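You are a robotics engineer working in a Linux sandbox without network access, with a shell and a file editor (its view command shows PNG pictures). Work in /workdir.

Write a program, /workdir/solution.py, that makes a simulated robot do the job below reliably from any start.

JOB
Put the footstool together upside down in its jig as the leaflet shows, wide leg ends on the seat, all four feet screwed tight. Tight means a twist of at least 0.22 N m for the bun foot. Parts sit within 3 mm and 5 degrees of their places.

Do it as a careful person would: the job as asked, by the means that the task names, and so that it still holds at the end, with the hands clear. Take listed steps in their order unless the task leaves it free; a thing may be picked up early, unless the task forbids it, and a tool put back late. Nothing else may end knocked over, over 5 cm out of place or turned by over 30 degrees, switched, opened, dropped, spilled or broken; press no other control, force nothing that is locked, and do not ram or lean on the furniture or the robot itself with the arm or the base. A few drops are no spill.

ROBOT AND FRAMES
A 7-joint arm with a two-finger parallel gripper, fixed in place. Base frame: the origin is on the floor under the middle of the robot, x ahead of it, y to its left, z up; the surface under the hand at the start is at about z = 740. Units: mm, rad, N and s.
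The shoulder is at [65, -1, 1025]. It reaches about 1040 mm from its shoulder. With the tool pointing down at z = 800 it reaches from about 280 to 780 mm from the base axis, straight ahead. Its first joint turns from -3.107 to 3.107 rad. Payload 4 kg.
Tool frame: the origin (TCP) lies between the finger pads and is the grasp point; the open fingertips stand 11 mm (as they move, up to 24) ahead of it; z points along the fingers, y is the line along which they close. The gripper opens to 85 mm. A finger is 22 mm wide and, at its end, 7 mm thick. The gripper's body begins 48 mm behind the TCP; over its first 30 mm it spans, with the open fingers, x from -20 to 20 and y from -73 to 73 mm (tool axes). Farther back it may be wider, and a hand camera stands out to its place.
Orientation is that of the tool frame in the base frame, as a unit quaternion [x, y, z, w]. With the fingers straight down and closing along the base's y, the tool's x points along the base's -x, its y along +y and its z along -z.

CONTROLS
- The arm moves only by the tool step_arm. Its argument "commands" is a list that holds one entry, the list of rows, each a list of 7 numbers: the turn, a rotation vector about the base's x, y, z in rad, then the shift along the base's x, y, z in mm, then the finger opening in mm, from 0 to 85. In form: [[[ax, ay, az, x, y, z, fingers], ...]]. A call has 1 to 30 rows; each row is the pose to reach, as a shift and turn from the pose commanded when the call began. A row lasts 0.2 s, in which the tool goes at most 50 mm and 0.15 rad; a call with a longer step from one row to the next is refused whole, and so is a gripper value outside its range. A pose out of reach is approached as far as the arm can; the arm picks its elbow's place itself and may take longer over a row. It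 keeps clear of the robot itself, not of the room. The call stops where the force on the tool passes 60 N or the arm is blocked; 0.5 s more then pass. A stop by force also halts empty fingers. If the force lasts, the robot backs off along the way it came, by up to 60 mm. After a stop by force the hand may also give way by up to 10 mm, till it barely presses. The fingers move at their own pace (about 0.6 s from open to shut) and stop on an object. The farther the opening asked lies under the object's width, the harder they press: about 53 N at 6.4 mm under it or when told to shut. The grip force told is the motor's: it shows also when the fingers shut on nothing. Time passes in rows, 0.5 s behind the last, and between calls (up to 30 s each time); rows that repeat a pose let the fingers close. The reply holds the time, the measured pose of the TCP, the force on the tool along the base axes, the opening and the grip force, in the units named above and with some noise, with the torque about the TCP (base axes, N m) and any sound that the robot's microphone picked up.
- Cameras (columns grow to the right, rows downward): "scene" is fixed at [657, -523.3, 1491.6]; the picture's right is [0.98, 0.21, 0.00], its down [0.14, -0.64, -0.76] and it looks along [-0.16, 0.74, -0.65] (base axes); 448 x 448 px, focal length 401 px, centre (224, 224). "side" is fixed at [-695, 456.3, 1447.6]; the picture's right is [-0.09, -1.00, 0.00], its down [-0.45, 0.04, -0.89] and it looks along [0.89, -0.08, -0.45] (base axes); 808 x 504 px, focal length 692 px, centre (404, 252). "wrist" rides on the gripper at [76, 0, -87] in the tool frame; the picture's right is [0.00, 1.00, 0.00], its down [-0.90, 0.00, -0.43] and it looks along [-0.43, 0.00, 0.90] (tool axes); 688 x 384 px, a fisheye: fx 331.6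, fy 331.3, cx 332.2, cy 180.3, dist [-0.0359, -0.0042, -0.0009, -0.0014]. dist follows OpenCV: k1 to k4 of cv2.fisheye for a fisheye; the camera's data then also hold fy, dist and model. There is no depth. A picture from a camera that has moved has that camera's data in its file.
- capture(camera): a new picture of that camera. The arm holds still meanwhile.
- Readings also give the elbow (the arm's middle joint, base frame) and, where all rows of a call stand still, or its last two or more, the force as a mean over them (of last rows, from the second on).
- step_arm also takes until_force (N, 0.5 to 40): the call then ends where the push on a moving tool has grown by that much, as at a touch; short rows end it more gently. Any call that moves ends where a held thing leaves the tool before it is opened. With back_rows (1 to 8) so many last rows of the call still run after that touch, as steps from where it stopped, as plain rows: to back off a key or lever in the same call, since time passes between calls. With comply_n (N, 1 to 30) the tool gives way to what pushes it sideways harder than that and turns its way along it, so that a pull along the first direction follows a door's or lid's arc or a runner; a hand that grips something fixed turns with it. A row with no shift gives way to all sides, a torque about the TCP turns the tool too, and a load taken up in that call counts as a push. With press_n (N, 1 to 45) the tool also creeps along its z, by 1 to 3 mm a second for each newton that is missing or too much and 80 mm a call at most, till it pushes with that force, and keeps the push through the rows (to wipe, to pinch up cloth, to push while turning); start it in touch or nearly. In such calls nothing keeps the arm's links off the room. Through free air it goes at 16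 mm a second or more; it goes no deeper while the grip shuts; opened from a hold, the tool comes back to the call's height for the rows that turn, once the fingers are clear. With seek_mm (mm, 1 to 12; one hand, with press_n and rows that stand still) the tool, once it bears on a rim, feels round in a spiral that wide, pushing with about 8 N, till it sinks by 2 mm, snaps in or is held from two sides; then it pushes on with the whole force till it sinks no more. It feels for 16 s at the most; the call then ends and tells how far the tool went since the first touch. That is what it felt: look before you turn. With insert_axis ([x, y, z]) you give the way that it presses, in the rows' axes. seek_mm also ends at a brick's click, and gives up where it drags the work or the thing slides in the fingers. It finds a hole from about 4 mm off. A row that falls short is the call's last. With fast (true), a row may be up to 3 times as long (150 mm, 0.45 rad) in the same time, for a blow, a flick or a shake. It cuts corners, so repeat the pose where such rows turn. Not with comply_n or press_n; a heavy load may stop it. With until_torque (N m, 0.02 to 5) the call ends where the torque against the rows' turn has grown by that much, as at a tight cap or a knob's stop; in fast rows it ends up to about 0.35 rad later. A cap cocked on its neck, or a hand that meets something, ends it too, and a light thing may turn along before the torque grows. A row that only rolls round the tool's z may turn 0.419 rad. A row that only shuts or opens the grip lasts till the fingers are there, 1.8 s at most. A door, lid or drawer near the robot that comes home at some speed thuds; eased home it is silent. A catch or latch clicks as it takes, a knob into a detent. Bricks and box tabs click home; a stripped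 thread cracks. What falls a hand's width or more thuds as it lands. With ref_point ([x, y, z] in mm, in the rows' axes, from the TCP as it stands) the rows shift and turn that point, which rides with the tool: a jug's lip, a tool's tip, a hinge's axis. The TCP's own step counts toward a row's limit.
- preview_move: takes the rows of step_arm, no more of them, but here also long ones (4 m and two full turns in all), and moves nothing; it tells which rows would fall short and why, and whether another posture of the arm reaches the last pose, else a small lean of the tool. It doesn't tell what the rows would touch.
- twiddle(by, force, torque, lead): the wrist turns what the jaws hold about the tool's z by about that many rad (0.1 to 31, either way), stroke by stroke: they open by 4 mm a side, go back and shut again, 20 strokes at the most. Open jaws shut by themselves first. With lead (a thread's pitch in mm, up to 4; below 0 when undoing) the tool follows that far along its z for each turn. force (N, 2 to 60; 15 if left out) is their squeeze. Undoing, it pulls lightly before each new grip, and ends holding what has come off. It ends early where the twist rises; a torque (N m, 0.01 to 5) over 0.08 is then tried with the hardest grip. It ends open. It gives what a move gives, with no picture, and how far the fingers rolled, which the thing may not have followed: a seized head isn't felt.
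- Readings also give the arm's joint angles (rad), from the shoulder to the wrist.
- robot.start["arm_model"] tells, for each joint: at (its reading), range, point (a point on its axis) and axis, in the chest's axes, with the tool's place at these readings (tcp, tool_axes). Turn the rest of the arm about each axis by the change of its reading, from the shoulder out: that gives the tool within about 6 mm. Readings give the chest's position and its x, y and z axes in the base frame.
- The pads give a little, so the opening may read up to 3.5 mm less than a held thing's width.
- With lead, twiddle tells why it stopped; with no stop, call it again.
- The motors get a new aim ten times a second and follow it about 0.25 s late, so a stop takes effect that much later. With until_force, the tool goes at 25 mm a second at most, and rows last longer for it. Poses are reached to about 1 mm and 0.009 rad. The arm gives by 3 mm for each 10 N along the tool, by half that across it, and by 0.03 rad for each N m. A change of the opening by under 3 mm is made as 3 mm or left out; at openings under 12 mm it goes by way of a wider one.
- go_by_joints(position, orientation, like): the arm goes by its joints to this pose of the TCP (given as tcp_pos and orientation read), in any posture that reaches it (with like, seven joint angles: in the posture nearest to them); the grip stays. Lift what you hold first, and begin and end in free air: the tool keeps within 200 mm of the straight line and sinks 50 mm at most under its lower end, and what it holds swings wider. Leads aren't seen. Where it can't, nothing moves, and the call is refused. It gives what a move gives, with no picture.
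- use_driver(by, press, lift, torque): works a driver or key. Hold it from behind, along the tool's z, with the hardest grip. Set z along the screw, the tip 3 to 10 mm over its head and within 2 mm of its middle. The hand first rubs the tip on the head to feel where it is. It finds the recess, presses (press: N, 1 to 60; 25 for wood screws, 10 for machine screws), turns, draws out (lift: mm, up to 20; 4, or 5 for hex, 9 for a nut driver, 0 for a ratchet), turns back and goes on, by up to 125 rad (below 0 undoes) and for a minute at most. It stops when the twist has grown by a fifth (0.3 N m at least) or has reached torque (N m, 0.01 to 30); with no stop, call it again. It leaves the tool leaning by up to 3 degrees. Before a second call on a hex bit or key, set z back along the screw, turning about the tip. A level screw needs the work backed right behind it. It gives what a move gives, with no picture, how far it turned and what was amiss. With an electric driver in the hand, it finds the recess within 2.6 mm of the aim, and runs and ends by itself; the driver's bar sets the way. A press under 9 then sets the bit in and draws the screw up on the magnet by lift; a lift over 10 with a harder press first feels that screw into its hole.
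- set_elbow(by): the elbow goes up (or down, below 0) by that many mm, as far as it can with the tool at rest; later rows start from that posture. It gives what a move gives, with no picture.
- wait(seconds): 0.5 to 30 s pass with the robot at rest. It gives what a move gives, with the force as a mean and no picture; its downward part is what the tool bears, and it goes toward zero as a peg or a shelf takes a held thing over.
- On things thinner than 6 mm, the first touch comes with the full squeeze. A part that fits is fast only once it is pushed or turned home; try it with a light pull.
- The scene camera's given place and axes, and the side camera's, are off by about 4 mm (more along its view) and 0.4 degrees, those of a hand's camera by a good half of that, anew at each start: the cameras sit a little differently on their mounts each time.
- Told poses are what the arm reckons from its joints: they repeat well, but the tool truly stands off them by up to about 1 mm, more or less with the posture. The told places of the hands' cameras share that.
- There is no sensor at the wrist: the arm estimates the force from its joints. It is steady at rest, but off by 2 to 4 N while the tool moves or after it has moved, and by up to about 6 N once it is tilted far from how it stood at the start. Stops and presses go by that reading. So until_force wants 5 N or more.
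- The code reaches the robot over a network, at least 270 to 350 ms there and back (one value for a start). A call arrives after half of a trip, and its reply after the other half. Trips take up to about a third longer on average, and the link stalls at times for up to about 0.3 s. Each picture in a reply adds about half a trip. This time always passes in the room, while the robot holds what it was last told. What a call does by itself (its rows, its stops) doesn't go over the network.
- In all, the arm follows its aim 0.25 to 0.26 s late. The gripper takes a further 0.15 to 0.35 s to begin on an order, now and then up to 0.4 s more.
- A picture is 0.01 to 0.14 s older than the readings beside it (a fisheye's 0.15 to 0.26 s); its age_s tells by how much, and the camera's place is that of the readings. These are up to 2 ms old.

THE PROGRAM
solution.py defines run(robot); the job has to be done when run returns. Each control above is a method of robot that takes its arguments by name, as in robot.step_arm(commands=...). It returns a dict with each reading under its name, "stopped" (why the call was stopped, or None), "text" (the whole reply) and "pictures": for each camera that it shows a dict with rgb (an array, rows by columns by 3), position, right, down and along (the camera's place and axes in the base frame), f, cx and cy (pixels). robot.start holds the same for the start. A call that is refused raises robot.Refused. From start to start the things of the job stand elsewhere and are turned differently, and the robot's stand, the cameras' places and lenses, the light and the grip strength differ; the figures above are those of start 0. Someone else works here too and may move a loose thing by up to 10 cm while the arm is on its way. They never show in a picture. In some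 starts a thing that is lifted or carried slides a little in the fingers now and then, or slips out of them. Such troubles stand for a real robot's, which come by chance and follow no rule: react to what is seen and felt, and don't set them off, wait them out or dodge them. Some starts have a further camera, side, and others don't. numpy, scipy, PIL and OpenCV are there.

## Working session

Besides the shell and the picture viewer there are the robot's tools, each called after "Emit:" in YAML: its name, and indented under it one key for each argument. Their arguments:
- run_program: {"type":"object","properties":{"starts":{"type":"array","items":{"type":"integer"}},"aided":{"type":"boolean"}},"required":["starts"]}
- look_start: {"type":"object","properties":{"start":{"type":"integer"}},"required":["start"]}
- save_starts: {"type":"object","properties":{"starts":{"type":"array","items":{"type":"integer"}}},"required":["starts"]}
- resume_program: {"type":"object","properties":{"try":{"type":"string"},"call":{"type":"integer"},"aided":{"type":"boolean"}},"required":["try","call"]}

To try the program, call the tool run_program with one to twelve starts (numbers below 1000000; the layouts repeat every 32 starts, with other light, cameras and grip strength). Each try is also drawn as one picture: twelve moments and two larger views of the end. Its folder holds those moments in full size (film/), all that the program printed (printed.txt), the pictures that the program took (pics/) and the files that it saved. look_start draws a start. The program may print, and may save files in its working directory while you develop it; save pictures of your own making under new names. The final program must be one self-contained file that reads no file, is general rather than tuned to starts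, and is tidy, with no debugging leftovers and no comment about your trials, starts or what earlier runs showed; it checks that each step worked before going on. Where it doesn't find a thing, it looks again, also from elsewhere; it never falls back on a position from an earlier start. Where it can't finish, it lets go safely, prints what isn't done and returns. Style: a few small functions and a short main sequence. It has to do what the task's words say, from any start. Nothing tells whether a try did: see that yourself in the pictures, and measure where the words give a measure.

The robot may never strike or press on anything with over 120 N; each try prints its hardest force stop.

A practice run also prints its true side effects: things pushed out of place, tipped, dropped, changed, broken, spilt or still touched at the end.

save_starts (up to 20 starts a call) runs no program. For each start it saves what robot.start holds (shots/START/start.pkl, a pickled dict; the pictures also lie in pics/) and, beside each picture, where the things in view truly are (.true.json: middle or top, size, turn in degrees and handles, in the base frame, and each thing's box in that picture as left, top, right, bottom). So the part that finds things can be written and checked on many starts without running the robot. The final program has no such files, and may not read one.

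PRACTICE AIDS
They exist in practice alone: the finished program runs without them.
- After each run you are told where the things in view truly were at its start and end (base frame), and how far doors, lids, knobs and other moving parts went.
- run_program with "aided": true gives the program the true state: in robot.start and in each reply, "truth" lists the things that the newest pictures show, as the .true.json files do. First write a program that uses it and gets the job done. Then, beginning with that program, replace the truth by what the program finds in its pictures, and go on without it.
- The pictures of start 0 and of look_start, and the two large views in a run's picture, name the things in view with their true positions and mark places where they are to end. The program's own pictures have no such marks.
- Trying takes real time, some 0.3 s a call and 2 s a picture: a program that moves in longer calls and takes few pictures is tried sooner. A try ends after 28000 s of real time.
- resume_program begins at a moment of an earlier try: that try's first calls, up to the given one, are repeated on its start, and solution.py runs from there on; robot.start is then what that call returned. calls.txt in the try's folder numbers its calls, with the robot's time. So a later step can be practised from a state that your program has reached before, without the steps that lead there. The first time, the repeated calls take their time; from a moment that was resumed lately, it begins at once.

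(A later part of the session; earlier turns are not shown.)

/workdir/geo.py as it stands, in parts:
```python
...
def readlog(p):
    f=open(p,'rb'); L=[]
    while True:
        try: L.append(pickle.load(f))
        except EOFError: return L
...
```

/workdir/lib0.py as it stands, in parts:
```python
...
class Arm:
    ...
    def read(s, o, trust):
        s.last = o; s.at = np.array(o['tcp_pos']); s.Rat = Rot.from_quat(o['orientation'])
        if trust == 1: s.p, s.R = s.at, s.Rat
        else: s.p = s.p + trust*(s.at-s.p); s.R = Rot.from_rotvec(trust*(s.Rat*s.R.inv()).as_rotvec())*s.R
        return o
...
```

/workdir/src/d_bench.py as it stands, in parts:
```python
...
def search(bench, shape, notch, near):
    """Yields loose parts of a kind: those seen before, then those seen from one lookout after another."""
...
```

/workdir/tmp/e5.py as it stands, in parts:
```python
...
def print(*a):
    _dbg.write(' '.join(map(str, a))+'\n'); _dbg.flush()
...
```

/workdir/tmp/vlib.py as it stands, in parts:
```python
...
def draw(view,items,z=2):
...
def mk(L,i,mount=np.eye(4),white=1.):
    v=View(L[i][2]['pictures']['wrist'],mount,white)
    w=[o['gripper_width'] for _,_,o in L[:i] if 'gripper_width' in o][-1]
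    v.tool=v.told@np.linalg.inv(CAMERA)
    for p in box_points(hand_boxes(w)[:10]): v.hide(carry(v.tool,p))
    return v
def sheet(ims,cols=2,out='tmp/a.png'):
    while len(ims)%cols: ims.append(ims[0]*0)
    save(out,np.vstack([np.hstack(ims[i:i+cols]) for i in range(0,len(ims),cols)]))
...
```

```bash
cd /workdir && cat > tmp/sl.py <<'E'
import re,sys,glob
for f in sorted(glob.glob('runs/01[13]_*/dbg.txt')):
    T=open(f).read().split('\n')
    for i,l in enumerate(T):
        if '] pick ' in l and 'True' in l:
            nx=[x for x in T[i+1:i+3] if ' fit ' in x and 'seat' not in x][:1]
            for x in nx:
                m=re.search(r'moved \[(.*?)\] \[(.*?)\] q([\d.]+)',x); d=[float(v) for v in m[1].split()]; r=[float(v) for v in m[2].split()]; q=float(m[3])
                if max(map(abs,d))>1.8 or max(map(abs,r))>.04 or q<.6: print(f[5:-8],x[:140])
E
python3 tmp/sl.py; grep -c "slipped" runs/01[13]_*/dbg.txt | grep -v ":0"; python3 - <<'E'
exec(open('tmp/vlib.py').read())
L=readlog('runs/013_start61/log.pkl')
sheet([draw(mk(L,i),[],1) for i in (54,56,60,76)])
E
```

```text
011_start0 [25 t52]       fit leg [ 633.2  337.7 1016.7] moved [-2.9  0.  -3.2] [-0.01 -0.03 -0.  ] q0.96 [0.3 0.  0. ]
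011_start0 [116 t213]       fit stretcher [525.8 339.7 967.5] moved [-0.1  0.  -5.2] [-0.   -0.08  0.  ] q0.88 [0.3 0.  0. ]
011_start0 [135 t241]       fit foot [635.5 338.8 980. ] moved [-0.7  0.   2. ] [-0.01 -0.03 -0.  ] q0.94 [0.5 0.  0. ]
011_start0 [198 t429]       fit foot [524.7 230.4 975.5] moved [-1.   0.  -2.2] [-0.01  0.01 -0.  ] q0.86 [0.2 0.  0. ]
011_start1 [42 t83]       fit leg [ 382.3 -209.2 1016. ] moved [-1.  -0.  -1.9] [-0.01  0.02  0.  ] q0.94 [-0.3  0.   0. ]
011_start1 [59 t114]       fit leg [ 537.9  -52.8 1019.6] moved [-0.2 -0.   2. ] [-0.01  0.02  0.  ] q0.92 [-0.3  0.   0. ]
011_start1 [97 t192]       fit stretcher [ 461.1 -129.7  965.1] moved [ 0.1 -0.  -6.3] [ 0.01 -0.11  0.  ] q0.94 [-0.4  0.   0. ]
011_start1 [136 t249]       fit foot [ 541.8 -209.4  971.1] moved [ 2.   0.  -5.8] [-0.02  0.04 -0.  ] q0.88 [0.1 0.  0. ]
011_start2 [135 t249]       fit foot [668.4 374.8 977.7] moved [1.6 0.  2.1] [-0.01 -0.01  0.  ] q0.99 [0.1 0.  0. ]
011_start2 [216 t505]       fit foot [557.2 483.5 974.8] moved [-0.7 -0.  -1.2] [ 0.01  0.05 -0.  ] q0.94 [-0.1  0.   0. ]
011_start23 [218 t486]       fit foot [595.  380.5 980. ] moved [1.3 0.1 2.2] [ 0.01  0.01 -0.  ] q0.98 [0.7 0.  0. ]
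011_start9 [97 t180]       fit stretcher [460.  -29.2 969.2] moved [-0.1 -0.  -2.4] [ 0.   -0.02 -0.  ] q0.77 [-0.1  0.   0. ]
013_start42 [46 t86]       fit leg [ 381.2  228.4 1014. ] moved [-0.8 -0.  -3. ] [-0.    0.01  0.  ] q0.96 [-0.1  0.   0. ]
013_start47 [215 t591]       fit foot [409.9 336.9 974.9] moved [-1.3 -0.  -1.9] [-0.    0.06  0.  ] q1.00 [-0.1  0.   0. ]
013_start56 [186 t444]       fit foot [420.8 415.7 978.3] moved [ 1.9 -0.   2.2] [ 0.01 -0.02 -0.  ] q0.96 [-0.2  0.   0. ]
013_start61 [56 t109]       fit leg [ 555.7  413.8 1024.2] moved [-1.5  0.2  6.8] [0.07 0.18 0.  ] q0.15 [2. 0. 0.]
013_start61 [269 t506]       fit stretcher [558.  305.6 966.2] moved [ 0.  0. -4.] [ 0.01 -0.07  0.  ] q0.85 [0.3 0.  0. ]
013_start61 [286 t532]       fit foot [669.6 305.2 978.1] moved [1.5 0.  1.9] [-0.01 -0.02  0.  ] q0.92 [0.2 0.  0. ]
013_start61 [316 t660]       fit foot [555.8 194.2 973.9] moved [-1.7  0.  -2.3] [-0.01  0.08  0.  ] q0.89 [0.2 0.  0. ]
013_start62 [127 t262]       fit stretcher [451.8 267.5 968.1] moved [-0.  0. -2.] [-0.   -0.02 -0.  ] q0.90 [0.1 0.  0. ]
runs/011_start6/dbg.txt:1
runs/013_start61/dbg.txt:1
```

View /workdir/tmp/a.png

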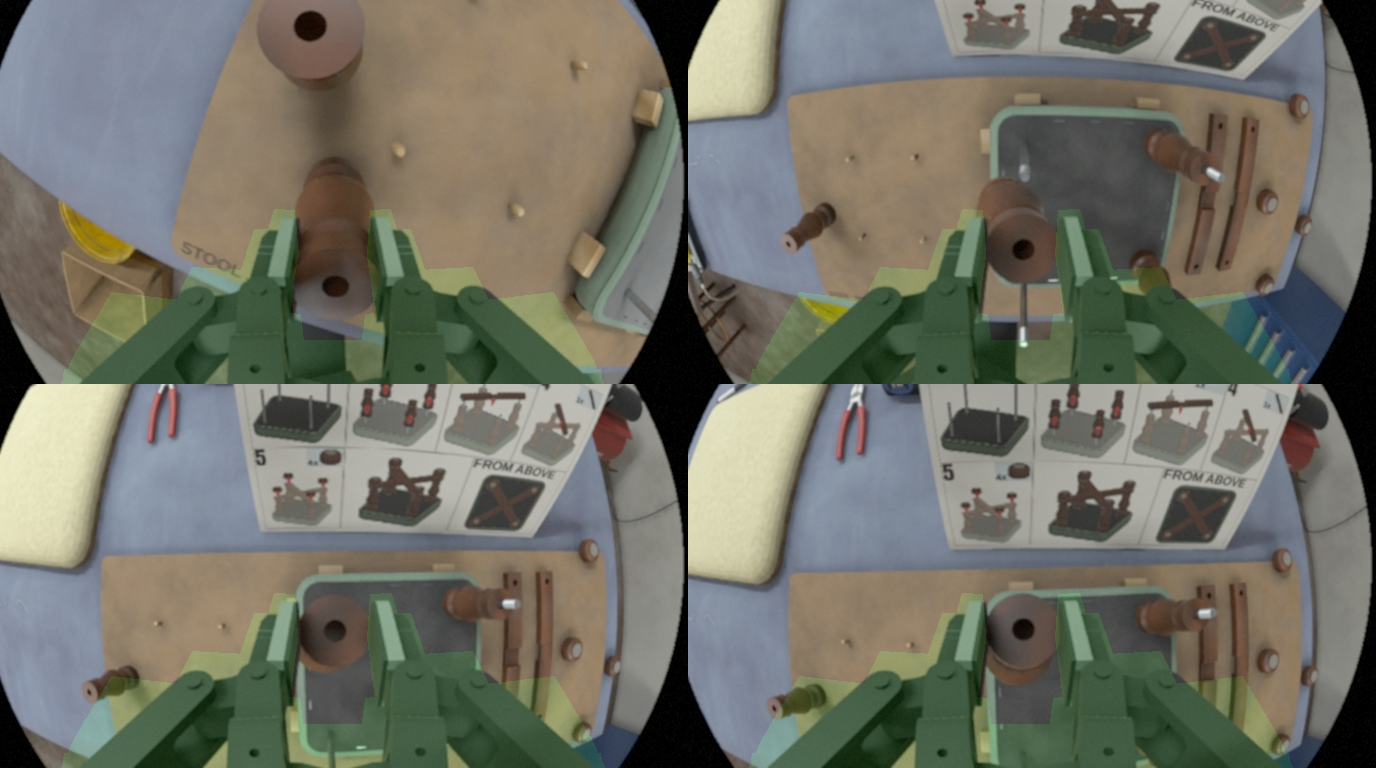

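```bash
cd /workdir && ls && cat build.sh && wc -l src/* && cat src/z_wig.py
```

```text
build.sh
geo.py
lib0.py
pics
runs
shots
solution.py
src
src_v1
src_v2pre
start0
tmp
#!/bin/bash
cd /workdir; cat src/a_base.py src/b_find.py src/c_move.py src/d_bench.py > solution.py
[ "$1" = final ] || cat src/z_debug.py >> solution.py
  297 src/a_base.py
  154 src/b_find.py
  224 src/c_move.py
  566 src/d_bench.py
   60 src/z_debug.py
   38 src/z_drop.py
   12 src/z_wig.py
 1351 total

def run(robot):
    np.set_printoptions(precision=1, suppress=True)
    arm = Arm(robot); arm.opening = 0
    z0 = arm.pose[2, 3]; home = z0 - (8 if z0 < 970 else 25); centre = arm.pose.copy()
    def say(t): print(t, (arm.pose - centre)[:3, 3], np.array(arm.reply['ft_force']), arm.reply['time_s'], flush=True)
    for radius in (2, 3, 4, 5):
        base = raised(centre, arm.pose[2, 3] - z0 - 2)
        arm.send([frame(radius * min(1, (k + 1) / 3, (15 - k) / 3) * level(k * np.pi / 5)) @ base for k in range(16)])
        say(f'sweep {radius}')
        arm.feel(raised(centre, home - 1.5 - z0)); say('  feel')
        if arm.pose[2, 3] < home + 3.5: print('FREE'); break
```

```bash
cd /workdir && cat src/a_base.py src/b_find.py
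```

```text
"""Assembles the footstool upside down in its jig: four legs, two stretchers, four screwed-on feet.

Poses are 4x4 matrices in the base frame (mm). The seat's frame has x away from the robot, y to
its left and z up from the cloth. Parts are found by fitting their outlines to the wrist pictures.
"""
from collections import namedtuple
from contextlib import suppress
from itertools import product

import cv2
import numpy as np
from scipy.spatial.transform import Rotation

UP = np.array([0.0, 0.0, 1.0])
WOOD, DARK, GREEN = range(3)


# ---------------------------------------------------------------- geometry

def frame(place=(0, 0, 0), turn=(0, 0, 0)):
    """Pose from a place and a rotation vector."""
    pose = np.eye(4)
    pose[:3, :3], pose[:3, 3] = cv2.Rodrigues(np.array(turn, float))[0], place
    return pose


def carry(pose, points):
    return np.asarray(points, float) @ pose[:3, :3].T + pose[:3, 3]


def within(pose, points):
    return (np.asarray(points, float) - pose[:3, 3]) @ pose[:3, :3]


def raised(pose, height):
    return frame(height * UP) @ pose


def turn_between(start, end):
    return Rotation.from_matrix(end[:3, :3] @ start[:3, :3].T).as_rotvec()


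def apart(start, end):
    """Distance and angle between two poses."""
    return np.linalg.norm(end[:3, 3] - start[:3, 3]), np.linalg.norm(turn_between(start, end))


def close(start, end, distance, angle=np.inf):
    return all(np.less(apart(start, end), (distance, angle)))


def between(start, end, share):
    pose = frame(turn=share * turn_between(start, end)) @ start
    pose[:3, 3] = start[:3, 3] + share * (end[:3, 3] - start[:3, 3])
    return pose


def unit(vectors):
    return vectors / (np.linalg.norm(vectors, axis=-1, keepdims=True) + 1e-9)


def across(vectors):
    return np.linalg.norm(vectors[..., :2], axis=-1)


def level(angle):
    return np.stack([np.cos(angle), np.sin(angle), 0 * angle], -1)


def wrap(angle):
    return (angle + np.pi) % (2 * np.pi) - np.pi


def lattice(*axes):
    return np.stack(np.meshgrid(*axes), -1).reshape(-1, len(axes)).astype(float)


def span(low, high, step):
    return np.linspace(low, high, int(np.ceil((high - low) / step)) + 1)


def fourfold(points):
    return np.vstack([carry(frame(turn=k * np.pi / 2 * UP), points) for k in range(4)])


# ---------------------------------------------------------------- shapes of the parts

class Shape:
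    """A part's surface (rows of a point and its normal), the marks on it, and a test for its inside."""

    def __init__(self, name, skin, marks, contains):
        self.name, self.skin, self.marks, self.contains = name, skin, marks, contains
        points = np.vstack([skin[:, :3], skin[:, :3] * (1, 0.2, 1)])
        self.bulk = points[np.unique(np.round(points / 7), axis=0, return_index=True)[1]]


def ring(centre, radius, facing, tone, count=16):
    """A flat circle on a face, with the given tone inside (outside for a negative radius)."""
    spokes = level(np.arange(count) * 2 * np.pi / count)
    return np.column_stack([centre + abs(radius) * spokes, np.sign(radius) * spokes,
                            np.tile([0, 0, facing, tone], (count, 1))])


def turned(name, profile, marks):
    """A part turned about z, from (height, radius) pairs."""
    heights, radii = np.array(profile, float).T
    slopes = np.arctan2(-np.diff(radii), np.diff(heights))
    rows = [(h, r, a) for h, r, before, after
            in zip(heights, radii, [-1.5, *slopes], [*slopes, 1.5])
            for a in np.arange(before, after, 0.22)]
    rows += [(h, np.interp(h, heights, radii), slope)
             for low, high, slope in zip(heights, heights[1:], slopes)
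             for h in span(low, high, 3)[1:-1]]
    skin = []
    for k, (h, r, slope) in enumerate(rows):
        spokes = level((np.arange(40) + 0.38 * k) * np.pi / 20)
        skin.append(np.hstack([r * spokes + h * UP, np.cos(slope) * spokes + np.sin(slope) * UP]))

    def contains(points):
        radius = np.interp(points[..., 2], heights + np.linspace(0.3, -0.3, len(heights)), radii, 0, 0)
        return across(points) < radius - 0.4
    return Shape(name, np.vstack(skin), np.vstack(marks), contains)


def bar(name, half, marks):
    """A box along x with the given half sizes."""
    skin = []
    for along, a, b in ((0, 1, 2), (1, 2, 0), (2, 0, 1)):
        stations = span(-half[along], half[along], 3)[1:-1]
        for station, angle in product(stations, np.arange(0.08, 2 * np.pi, np.pi / 20)):
            row = np.zeros(6)
            row[[3 + a, 3 + b]] = np.cos(angle), np.sin(angle)
            row[:3] = np.sign(row[3:]) * half
            row[along] = station
            skin.append(row)
    return Shape(name, np.array(skin), np.vstack(marks),
                 lambda points: (abs(points) < np.array(half) - 0.3).all(-1))


def cloth_edge(half=106.0, corner=20.0):
    """The line between the seat's dark cloth and its green rim."""
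    straight = half - corner
    side = [(half, y, 0, -1, 0, 0) for y in span(-straight, straight, 5)]
    side += [(*(corner * way + [straight, straight, 0]), *-way) for way in level(span(0.2, 1.4, 0.3))]
    edge = fourfold(np.reshape(side, (-1, 3))).reshape(-1, 6)
    return Shape("seat", np.zeros((0, 6)), np.column_stack([edge, np.tile([0, 0, 1, GREEN], (len(edge), 1))]),
                 lambda points: points[..., 2] < -1e9)


LEG = turned("leg", [(-55, 18.3), (-37.5, 18.5), (-32, 13.3), (-27.5, 16.6), (-22.5, 13.3), (-9, 19.4),
                     (-6, 19.7), (-3, 19.3), (26, 11.8), (30, 12.3), (33.5, 15), (38.5, 11.9),
                     (42.5, 14.8), (55, 14.8)],
             [ring(55 * UP, 4.4, 1, DARK), ring(-55 * UP, 4.4, -1, DARK)])
FOOT = turned("foot", [(-14, 19), (-12, 20.1), (-1, 20.8), (3, 20.8), (7, 19.7), (10.5, 17), (13, 12.5)],
              [ring(14 * UP, -11, 1, WOOD, 32), ring(-14 * UP, 4.4, -1, DARK)])
STRETCHER = bar("stretcher", (125.5, 12.7, 8),
                [ring((x, 0, 8 * side), 4.5, side, DARK) for x in (-109.5, 109.5) for side in (-1, 1)])
SEAT = cloth_edge()

SEAT_HEIGHT, ROD, ROD_TIP = 808.0, 78.0, 140.0
JIG = np.vstack([fourfold(lattice([116], span(-116, 116, 8), [0, -18, -36])),           # the seat's rim
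                 fourfold(lattice([129], [-87, -76, -64, -53, 53, 64, 76, 87], [-26, -41])),  # fences
                 fourfold(lattice([ROD], [ROD], span(0, ROD_TIP, 7))),                   # rods
                 lattice([-70, 50], [220, 320], [-41, -49])])                            # pegs


# ---------------------------------------------------------------- pictures

class View:
    """A picture, the pose of its camera, and maps of how wooden, dark and green it is."""

    def __init__(self, picture, mount=np.eye(4), white=1.0):
        self.lens = picture
        u, _, vt = np.linalg.svd(np.array([picture["right"], picture["down"], picture["along"]]).T)
        self.told = frame(picture["position"])
        self.told[:3, :3] = u @ vt
        self.eye = self.told @ mount
        self.rgb = cv2.GaussianBlur((picture["rgb"] / white).astype(np.float32), (0, 0), 0.7)
        self.hidden = np.zeros(self.rgb.shape[:2], np.float32)
        logs = np.log(self.rgb + 8)
        red, blue, light = logs[..., 0] - logs[..., 1], logs[..., 2] - logs[..., 1], logs.mean(2)
        self.board = np.clip(1.6 - np.hypot(red - 0.2, blue + 0.28) / 0.13, 0, 1)
        self.table = cv2.erode(np.uint8((blue > 0.05) & (blue - red > 0.13) & (light > 3.5)), np.ones((3, 3)))
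        self.grey = np.clip(1.5 - np.hypot(red, blue) / 0.12, 0, 1) * (abs(light - 4.05) < 0.85)
        warmth = np.minimum(red + 0.68 * blue, red)
        wood = np.clip(np.minimum(warmth - 0.025, 0.42 - warmth) / 0.07, 0, 1)
        green = np.clip((np.minimum(-red, -blue) - 0.02) / 0.07, 0, 1)
        self.tones = np.dstack([wood, -1.5 * light, green])

    def project(self, points, eye=None):
        lens, p = self.lens, within(self.eye if eye is None else eye, points)
        if lens.get("dist") is None:
            scale = 1 / np.maximum(p[..., 2], 1)
        else:
            radius = np.hypot(p[..., 0], p[..., 1]) + 1e-9
            angle = np.minimum(np.arctan2(radius, p[..., 2]), 1.5)
            scale = angle * np.polyval([*lens["dist"][::-1], 1], angle * angle) / radius
        focal = [lens["f"], lens.get("fy") or lens["f"]]
        return p[..., :2] * scale[..., None] * focal + [lens["cx"], lens["cy"]]

    def wood(self):
        return np.where(self.hidden > 0, np.float32(np.nan), cv2.blur(self.tones[..., WOOD], (3, 3)))

    def hide(self, points):
        """Leaves out the part of the picture that these points span."""
        hull = cv2.convexHull(self.project(points).round().astype(np.int32))
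        cv2.fillConvexPoly(self.hidden, hull, 1)


def sample(image, pixels, border=0):
    """Values of an image at a two-dimensional array of pixel places."""
    return cv2.remap(image, pixels.astype(np.float32), None, cv2.INTER_LINEAR, borderValue=border)


def outline(shape, pose, view):
    """The edges of a part that the camera sees: their points, outward normals and tones."""
    eye = within(pose, view.eye[:3, 3])
    skin, marks = shape.skin, shape.marks
    skin = skin[abs((unit(eye - skin[:, :3]) * skin[:, 3:]).sum(1)) < 0.08]
    steps = np.outer([-1, 1], np.linspace(2, 10.4, 13) ** 2).reshape(-1, 1, 1)
    skin = skin[~shape.contains(skin[:, :3] + steps * unit(eye - skin[:, :3])).any(0)]
    cells = np.floor(view.project(carry(pose, skin[:, :3])) * np.linalg.norm(eye) / view.lens["f"] / 3)
    skin = skin[np.unique(cells @ (1, 1e4), return_index=True)[1]]
    marks = marks[(unit(eye - marks[:, :3]) * marks[:, 6:9]).sum(1) > 0.3]
    edges = np.vstack([skin, marks[:, :6]])
    return edges[:, :3], edges[:, 3:], np.r_[np.full(len(skin), WOOD), marks[:, 9]].astype(int)


def nearest_edges(view, pixels, normals, tones, reach):
    """For each outline pixel, the distance along its normal to a fitting edge, and its strength."""
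    steps = np.arange(-reach - 3, reach + 3.1, 0.5)
    lines = pixels[:, None] + steps[:, None] * normals[:, None]
    rgb, rows = sample(view.rgb, lines), np.arange(len(pixels))
    tone = cv2.blur(sample(view.tones, lines)[rows, :, tones], (3, 1))
    change = np.linalg.norm(rgb[:, 7:-3] - rgb[:, 3:-7], axis=2)[:, 1:-1]
    change /= cv2.blur(rgb.mean(2), (13, 1))[:, 6:-6] + 15
    contrast = np.clip(tone[:, 1:-11] - tone[:, 11:-1], 0, 0.6) / 0.6
    merit = np.sqrt(change) * contrast * np.exp(-0.5 * (steps[6:-6] / reach) ** 2)
    best = merit.argmax(1)
    near = abs(np.arange(change.shape[1]) - best[:, None]) <= 3
    weights = near * (change / (change * near + 1e-6).max(1, keepdims=True)) ** 4 + 1e-9
    distance = (weights * steps[6:-6]).sum(1) / weights.sum(1)
    return distance, contrast[rows, best] * np.clip(change[rows, best] / 0.12, 0, 1)


def rarity(outward):
    """Weights that let the few edge points of one direction count beside the many of another."""
    weights = (outward @ outward.T > 0.9).sum(1) ** -0.5
    return weights / weights.sum()


def match(shape, pose, view, eye, reach):
    """Pairs the outline's visible points with edges: (points, normals, offsets, strengths, weights)."""
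    points, outward, tones = outline(shape, pose, view)
    pixels = view.project(carry(pose, points), eye)
    normals = unit(view.project(carry(pose, points + 0.2 * outward), eye) - pixels)
    seen = sample(view.hidden, (pixels + 2 * normals)[None], 1)[0] < 0.1 if len(points) else np.zeros(0, bool)
    if not seen.any():
        return points[seen], normals[seen], *np.zeros((3, 0))
    distance, strength = nearest_edges(view, pixels[seen], normals[seen], tones[seen], reach)
    return points[seen], normals[seen], (pixels * normals).sum(1)[seen] + distance, strength, rarity(outward)[seen]


def fit(shape, guess, views, slack, sweeps=(6, 4, 2, 1, 0.5)):
    """Moves a part's pose till its outline lies on the pictures' edges.

    slack gives the expected error of the guess: shift and turn in the part's own axes, and
    optionally of the camera on its mount. Returns the pose, the share of the outline that
    matches, and the camera's correction.
    """
    slack = np.r_[slack, np.zeros(12 - len(slack))]
    free, x = np.flatnonzero(slack), np.zeros(12)

    def poses(values):
        return guess @ frame(values[:3], values[3:6]), frame(values[6:9], values[9:])

    def misses(values, matches):
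        pose, mount = poses(values)
        return np.concatenate([(view.project(carry(pose, points), view.eye @ mount) * normals).sum(1) - offsets
                               for view, (points, normals, offsets, *_) in zip(views, matches)])

    pixels_per_mm = views[0].lens["f"] / np.linalg.norm(views[0].eye[:3, 3] - guess[:3, 3])
    for reach in np.ceil(np.array(sweeps) * pixels_per_mm + 1):
        pose, mount = poses(x)
        matches = [match(shape, pose, view, view.eye @ mount, reach) for view in views]
        strength, miss = np.concatenate([m[3] for m in matches]), misses(x, matches)
        if len(miss) < 12:
            return guess, 0, mount
        slopes = np.array([misses(x + 1e-3 * slack * np.eye(12)[k], matches) - miss for k in free]).T / 1e-3
        step = np.zeros(len(free))
        for scale in (reach, reach / 2, reach / 3, reach / 4):
            weighted = slopes.T * strength / (1 + ((miss + slopes @ step) / scale) ** 2) ** 2
            step = -np.linalg.solve(weighted @ slopes + np.eye(len(free)), weighted @ miss + x[free] / slack[free])
        x[free] += step * slack[free]
    weights = np.concatenate([m[4] for m in matches]) / len(views)
    matched = strength * (abs(misses(x, matches)) < 0.7 + 0.4 * pixels_per_mm)
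    return poses(x)[0], weights @ matched / max(weights.sum(), 0.4), poses(x)[1]


# ---------------------------------------------------------------- finding things

Part = namedtuple("Part", "shape pose quality notch")
LOOSE = (6, 6, 6, 0.25, 0.25, 0.25)


def surface(seat, points):
    """Height of the seat, the jig's board or the table under these points."""
    x, y = np.moveaxis(within(seat, points)[..., :2], -1, 0)
    on_seat = np.maximum(abs(x), abs(y)) < 116
    on_board = (abs(x + 30) < 181) & (abs(y) < 441)
    return seat[2, 3] - np.where(on_seat, 0, np.where(on_board, 56, 68))


def rough_seat(view, height):
    """The seat's pose to a few cm: a green rim round grey cloth, with the board beside it. None if unseen."""
    x, y = np.meshgrid(np.arange(-300, 1300, 4.0), np.arange(-1000, 1000, 4.0))
    pixels = view.project(np.dstack([x, y, 0 * x + height]))
    green, grey = sample(view.tones, pixels)[..., GREEN], sample(view.grey, pixels)
    cells, best = lattice(np.arange(-144, 145, 4), np.arange(-144, 145, 4), [0]), (0.2, None)
    for yaw in np.radians(np.arange(0, 90, 3)):
        beyond = np.maximum(abs(within(frame(turn=yaw * UP), cells)[:, :2]) - 85, 0)
        out = np.linalg.norm(beyond, axis=1).reshape(73, 73)
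        rim, inside, cloth = (cv2.filter2D(image, -1, area / area.sum()) for image, area in (
            (green, abs(out - 26) < 5), (green, abs(out - 8) < 7), (grey, out < 15)))
        score = np.maximum(rim - inside, 0) * cloth
        k = score.argmax()
        if score.flat[k] > best[0]:
            best = score.flat[k], frame((x.flat[k], y.flat[k], height), yaw * UP)
    if best[1] is None:
        return None
    board = lattice(span(-200, 140, 10), span(-430, 430, 10), [-56])
    poses = [best[1] @ frame(turn=k * np.pi / 2 * UP) for k in range(4)]
    return max((pose for pose in poses if pose[:2, 0] @ pose[:2, 3] >= 0),
               key=lambda pose: sample(view.board, view.project(carry(pose, board))[None]).mean())


def attitudes(shape):
    """The ways a part can rest, as poses over a point of the surface."""
    if shape is STRETCHER:
        return [frame(8 * UP, yaw * UP) for yaw in np.arange(36) * np.pi / 36]
    tilts = ([(0, 55, 1), (np.pi, 55, 1), (1.63, 19, 20)] if shape is LEG else
             [(0, 14, 1), (np.pi, 14, 1), (0.35, 18, 6), (0.75, 21, 10), (1.57, 21, 10)])
    return [frame(height * UP, k * 2 * np.pi / count * UP) @ frame(turn=(0, tilt, 0))
            for tilt, height, count in tilts for k in range(count)]


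def likely_poses(shape, view, seat, spots):
    """Resting poses over these spots whose outline has wood inside and none outside."""
    wood = view.wood()
    spots = np.column_stack([spots[:, :2], surface(seat, spots)])
    probes = level(np.arange(4) * np.pi / 2)[:, None] * (16 if shape is FOOT else 9)
    found, wooden = [], {}
    for rest in attitudes(shape):
        height = rest[2, 3]
        if height not in wooden:
            wooden[height] = spots[(sample(wood, view.project(spots + probes + height * UP)) > 0.3).sum(0) >= 2]
        cells = np.floor(wooden[height][:, :2] / 70) @ (1, 1000)
        for cell in np.unique(cells):
            places = wooden[height][cells == cell]
            points, outward, tones = outline(shape, frame(places.mean(0)) @ rest, view)
            weights = np.cumsum(rarity(outward) * (tones == WOOD))
            chosen = np.searchsorted(weights, np.arange(0.5, 36) / 36 * weights[-1])
            inner, outer = (sample(wood, view.project(places[:, None] + carry(
                rest, points[chosen] + side * outward[chosen])), np.nan) for side in (-3.5, 3.5))
            score = np.nan_to_num(inner - outer, nan=0.15).mean(1)
            found += [(score[k], frame(places[k]) @ rest) for k in np.argsort(-score)[:4] if score[k] > 0.3]
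    kept = []
    for score, pose in sorted(found, key=lambda item: -item[0]):
        near = [(best, other) for best, other in kept if np.linalg.norm(other[:3, 3] - pose[:3, 3]) < 25]
        alike = [other for _, other in near if abs(other[2, 2] - pose[2, 2]) < 0.02]
        if all(score > best - 0.25 for best, _ in near) and len(alike) < 2 and all(
                abs(other[:3, :3] - pose[:3, :3]).max() > 0.05 for other in alike):
            kept.append((score, pose))
    return [pose for _, pose in kept[:40]]


def likeness(shape, pose, view):
    """From 0 to 1: is the outline filled with wood, and is a foot's felt grey?"""
    eye = within(pose, view.eye[:3, 3])
    front = shape.skin[(unit(eye - shape.skin[:, :3]) * shape.skin[:, 3:]).sum(1) > 0.4]
    wood = sample(view.wood(), view.project(carry(pose, front[:, :3] - 1.5 * front[:, 3:]))[None], np.nan)
    score = np.nansum(wood) / max(np.isfinite(wood).sum(), 0.5 * wood.size)
    if shape is FOOT:
        felt = view.project(carry(pose, 6 * level(np.arange(8) * np.pi / 4) + 14 * UP))[None]
        red, green, blue = np.log(np.median(sample(view.rgb, felt)[0], 0) + 8)
        shown = unit(eye - 14 * UP)[2] > 0.25 and sample(view.hidden, felt, 1).mean() < 0.5
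        score *= np.clip(1.6 - np.hypot(red - green - 0.03, blue - green + 0.06) / 0.09, 0, 1) if shown else 0.8
    return score


def notch_shown(pose, view):
    """Has a stretcher's upper face a step in brightness near its middle? None if the picture can't tell."""
    x, y = np.meshgrid(span(-20, 20, 1), span(-7, 7, 2))
    pixels = view.project(carry(pose, np.dstack([x, y, 0 * x + 8])))
    if sample(view.hidden, pixels, 1).any() or not close(pose, view.eye, 300):
        return None
    light = np.log(sample(view.rgb, pixels).mean((0, 2)) + 8)
    return bool(abs(light[4:] - light[:-4]).max() > 0.36)


def squared(shape, pose):
    """The pose with a slight tilt taken out, and for a round part with its y axis level."""
    along, side, axis, place = pose[:3].T
    if shape is STRETCHER:
        along = along * (1, 1, abs(along[2]) > 0.07)
        axis = np.cross(along, side * (1, 1, abs(side[2]) > 0.35))
        side = np.cross(axis, along)
    elif abs(axis[2]) > np.cos(0.1):
        axis, side = np.sign(axis[2]) * UP, np.cross(UP, place - SHOULDER)
    else:
        side = np.cross(UP, axis)
    pose = frame(place)
    pose[:3, :3] = unit(np.array([np.cross(side, axis), side, axis])).T
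    return pose


def rested(shape, pose, view, seat):
    """The pose, slid along the line of sight till the part rests on a surface, and how likely that is."""
    skin, sight = carry(pose, shape.skin[:, :3]), pose[:3, 3] - view.eye[:3, 3]
    under = surface(seat, skin + 5 * level(np.arange(4) * np.pi / 2)[:, None])
    drop = min((skin[:, 2] - under).min(1), key=abs)
    borne = skin[:, 2].min() < seat[2, 3] - 30 or abs(within(seat, pose[:3, 3])[:2]).max() < 108
    likely = np.clip(1.7 - abs(drop) / (8 + np.linalg.norm(sight) / 50), 0, 1) * borne
    return frame(-drop * sight / sight[2] * (abs(drop) < 9)) @ pose, likely


def refit(shape, guess, view, seat):
    """The loose part that lies about at this pose."""
    pose, quality, _ = fit(shape, guess, [view], LOOSE)
    resting, likely = rested(shape, squared(shape, pose), view, seat)
    quality *= likely * likeness(shape, pose, view) if quality > 0.3 else 0
    return Part(shape, resting, quality, shape is STRETCHER and notch_shown(pose, view))


def find_parts(view, seat, centre, radius, known):
    """All loose parts that a picture shows within a radius of a place; known ones are tried as well."""
    spots = lattice(span(-245, 400, 5), span(-505, 600, 5), [-56])
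    spots = carry(seat, spots[(spots[:, 0] < 200) | (abs(spots[:, 1] + 10) > 210)])
    spots = spots[(unit(view.eye[:3, 3] - spots)[:, 2] > 0.6) & (across(spots - centre) < radius)]
    parts, taken = [], np.zeros_like(view.hidden)
    fits = [refit(shape, pose, view, seat) for shape in (LEG, STRETCHER, FOOT) if len(spots)
            for pose in likely_poses(shape, view, seat, spots)]
    fits += [refit(part.shape, part.pose, view, seat) for part in known]
    for part in sorted(fits, key=lambda part: (0.35 - part.quality) * np.ptp(part.shape.skin[:, :3]) ** 0.45):
        area = np.zeros_like(taken)
        pixels = view.project(carry(part.pose, part.shape.bulk)).round().astype(np.int32)
        cv2.fillConvexPoly(area, cv2.convexHull(pixels), 1)
        if part.quality > 0.55 and (area * taken).sum() < 0.4 * area.sum():
            parts.append(part)
            taken = np.maximum(taken, area)
    return parts
```

```bash
cd /workdir && cat src/c_move.py
```

```text
# ---------------------------------------------------------------- the hand and its reach

SHOULDER = np.array([60.0, 0.0, 1025.0])
UPPER_ARM, FOREARM, HAND = 421.0, 314.0, 309.5
DOWNWARD = frame(turn=(np.pi, 0, 0))
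CAMERA = frame((75.8, 0, -86.6), (0, -0.4445, 0)) @ frame(turn=np.pi / 2 * UP)


def hand_boxes(opening):
    """Low and high corners of boxes round the fingers, gripper, camera and wrist, in tool axes."""
    half, tip = opening / 2, 24 - 13 * (opening / 85) ** 2.5
    finger = np.array([((-11, half, tip - 14), (11, half + 8, tip)),
                       ((-11, half, tip - 40), (11, half + 13, tip - 14)),
                       ((-14, half, tip - 60), (14, half + 27, tip - 40)),
                       ((-19, half / 2, -85), (19, 52 + half / 2, tip - 60))])
    body = [((-36, -42, -150), (36, 42, -72)), ((-20, -30, -72), (20, 30, -48)),
            ((40, -22, -125), (100, 22, -72)), ((40, -45, -185), (80, 45, -145)),
            ((-47, -47, -310), (47, 47, -150))]
    return np.sort(np.vstack([finger, finger * (1, -1, 1), body]), axis=1)


def box_round(points):
    return np.array([[points.min(0), points.max(0)]])


def box_points(boxes):
    """Corners and middles of boxes, one array of points for each box."""
    return boxes[:, :1] + lattice(*[(0, 0.5, 1)] * 3) * np.diff(boxes, axis=1)


def gap(tool, boxes, points):
    """Least distance between boxes that ride with the tool and fixed points."""
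    local = within(tool, points)
    local = local[((local > boxes.min((0, 1)) - 40) & (local < boxes.max((0, 1)) + 40)).all(1), None]
    outside = np.maximum(np.maximum(boxes[:, 0] - local, local - boxes[:, 1]), 0)
    return np.sqrt((outside ** 2).sum(2).min(initial=1600))


def headroom(tool, boxes, seat):
    """Least height of boxes that ride with the tool over what lies under them."""
    points = carry(tool, box_points(boxes))
    return (points[..., 2] - surface(seat, points)).min()


def heading(place):
    return np.arctan2(place[..., 1] - SHOULDER[1], place[..., 0] - SHOULDER[0])


def how_far(place):
    return across(place - SHOULDER)


def lean(tool):
    return np.arccos(np.clip(-tool[..., 2, 2], -1, 1))


def roll(tool):
    """How far the hand is turned about the upright from having its camera on the far side."""
    return wrap(np.arctan2(tool[..., 0, 1], -tool[..., 1, 1]) - heading(tool[..., :3, 3]))


def too_far(tool, margin=0):
    """Would the arm, with its elbow up, be overstretched or its wrist bent too much?"""
    wrist = tool[..., :3, 3] - HAND * tool[..., :3, 2] - SHOULDER
    length = np.linalg.norm(wrist, axis=-1)
    slope = np.arcsin(wrist[..., 2] / length) - np.arccos(np.clip(
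        (length ** 2 + FOREARM ** 2 - UPPER_ARM ** 2) / (2 * length * FOREARM), -1, 1))
    forearm = unit(unit(wrist * (1, 1, 0)) + np.tan(np.maximum(slope, -1.5))[..., None] * UP)
    bend = np.arccos((forearm * tool[..., :3, 2]).sum(-1))
    return (length > UPPER_ARM + FOREARM - 6 - margin) | (bend > 2.02 - margin / 100)


def reaches(tool, margin=4):
    wrist = tool[..., :3, 3] - HAND * tool[..., :3, 2]
    cramped = (how_far(wrist) < 225 + margin) | (np.linalg.norm(wrist - SHOULDER, axis=-1) < 265 + margin)
    return ~too_far(tool, margin) & ~cramped & (abs(roll(tool)) < 2.7)


def to_polar(tool):
    """Radius, heading and height of the tool, its roll, and its lean about the outward and the left axis."""
    angle = heading(tool[:3, 3])
    local = frame(turn=-angle * UP) @ tool
    swing = unit(np.cross(-UP, local[:3, 2])) * lean(tool)
    ahead = within(frame(turn=swing), local[:3, 0])
    return np.array([how_far(tool[:3, 3]), angle, tool[2, 3], np.arctan2(ahead[1], ahead[0]), *swing[:2]])


def from_polar(distance, angle, height, spin=0, sideways=0, inward=0):
    place = SHOULDER * (1, 1, 0) + distance * level(angle) + height * UP
    return frame(place, angle * UP) @ frame(turn=(sideways, inward, 0)) @ frame(turn=spin * UP) @ DOWNWARD


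def drawn_in(tool):
    """The pose, moved towards the robot till the arm reaches it."""
    step = frame(-2 * level(heading(tool[:3, 3])))
    while too_far(tool) and how_far(tool[:3, 3]) > 300:
        tool = step @ tool
    return tool


def straight(start, end, step):
    count = int(max(np.divide(apart(start, end), (step, 0.14)))) + 1
    return [between(start, end, k / count) for k in range(1, count + 1)]


def arc(start, end, step=47.0):
    """Poses on a way that swings round the robot, a row's length apart."""
    first, last = to_polar(start), to_polar(end)
    count = 1
    while True:
        way = [drawn_in(from_polar(*(first + (last - first) * k / count))) for k in range(1, count + 1)]
        longest = max(max(np.divide(apart(a, b), (step, 0.14))) for a, b in zip([start] + way, way))
        if longest <= 1 or count > 150:
            return way
        count = max(count + 1, int(count * longest))


def viewpoint(target, distance, spin=0.0):
    """A pose from which the camera looks down on a place."""
    sight = CAMERA[:3, 3] + distance * np.array([-np.sin(0.3), 0, np.cos(0.3)])
    for outward in np.arange(0.15, 1.2, 0.05):
        tool = from_polar(0, heading(target), 0, spin, 0, -outward)
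        tool[:3, 3] = target - tool[:3, :3] @ sight
        if not too_far(tool, 8):
            break
    return frame(max(0, 240 + HAND * np.sin(outward) - how_far(tool[:3, 3])) * level(heading(target))) @ tool


# ---------------------------------------------------------------- moving

Held = namedtuple("Held", "shape grip width")


class Upset(Exception):
    """A move went wrong: the hand met something, fell short or lost its part."""


class Arm:
    """Moves the hand; aim is the pose last commanded, and pose the one last read."""

    def __init__(self, robot):
        self.robot, self.opening, self.held, self.bias = robot, 85.0, None, np.zeros(3)
        self.note(robot.start)

    def note(self, reply, aim=None):
        self.reply, self.width, self.stopped = reply, reply["gripper_width"], reply["stopped"] or ""
        self.pose = frame(reply["tcp_pos"] + self.bias, Rotation.from_quat(reply["orientation"]).as_rotvec())
        self.aim = self.pose if aim is None or self.stopped else aim
        if self.held and (self.width < self.held.width - 8 or "left the tool" in self.stopped):
            self.held = None
            raise Upset("the part slipped out")

    def still_at(self, tool):
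        """Compares the last reading with a picture's pose, and learns the small offset between the two."""
        drift, self.pose = (tool - self.pose)[:3, 3], tool
        still = np.linalg.norm(drift) < 1.6
        self.bias = self.bias + 0.2 * drift * still
        return still

    def send(self, way, **options):
        rows = [[*turn_between(self.aim, pose), *(pose - self.aim)[:3, 3], self.opening] for pose in way]
        self.note(self.robot.step_arm(commands=[np.array(rows).tolist()], **options), way[-1])
        if self.stopped and not options:
            raise Upset(self.stopped)

    def settle(self):
        """Lets the arm swing out, and makes up for what it then lacks."""
        goal = self.aim
        for _ in range(5):
            if close(goal, self.pose, 1.8, 0.04) or not close(goal, self.pose, 30, 0.14):
                break
            before = self.pose
            self.send([goal])
            if close(before, self.pose, 0.8):
                self.aim = self.pose
        arrived = close(goal, self.pose, 6, 0.1)
        self.aim = between(self.aim, self.pose, 0.3 if arrived else 1)
        if not arrived:
            raise Upset("the arm fell short")

    def follow(self, way):
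        for first in range(0, len(way), 30):
            self.send(way[first:first + 30])
            self.settle()

    def line(self, goal):
        self.follow(straight(self.aim, goal, 47))

    def feel(self, goal):
        """Goes gently to a pose, or till something is in the way; returns how far it stayed short."""
        short = np.inf
        for _ in range(6):
            self.send(straight(self.aim, goal, 5)[:30], until_force=7)
            before, short = short, apart(self.pose, goal)[0]
            if not self.stopped or short > before - 1.5 or short < 1:
                break
        return short

    def seek(self):
        """Feels round for the hole, pressing down lightly."""
        self.send([self.aim] * 2, press_n=8, seek_mm=4, insert_axis=[0, 0, -1])
        self.aim = self.pose

    def fingers(self, opening):
        self.opening = opening
        self.send([self.aim])

    def let_go(self):
        held, self.held = self.held, None
        self.fingers(held.width + 20 if held else 60)

    def spin(self, wrist, place, openings, **options):
        """Rolls the wrist to an angle, with one opening on the way and one at the end; returns the roll asked."""
        angle, shift = self.reply["joint angles"][6] - wrist, place - self.aim[:3, 3]
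        rows = [[*(share * angle * self.aim[:3, 2]), *(share * shift), openings[0]]
                for share in span(0, 1, 0.4 / max(abs(angle), 0.4))]
        self.opening = openings[1]
        rows.append(rows[-1][:6] + [self.opening])
        reply = self.robot.step_arm(commands=[np.array(rows).tolist()], **options)
        self.note(reply, frame(shift) @ self.aim @ frame(turn=angle * UP))
        self.aim = between(self.aim, self.pose, 0.3 if close(self.aim, self.pose, 4, 0.1) else 1)
        return angle
```

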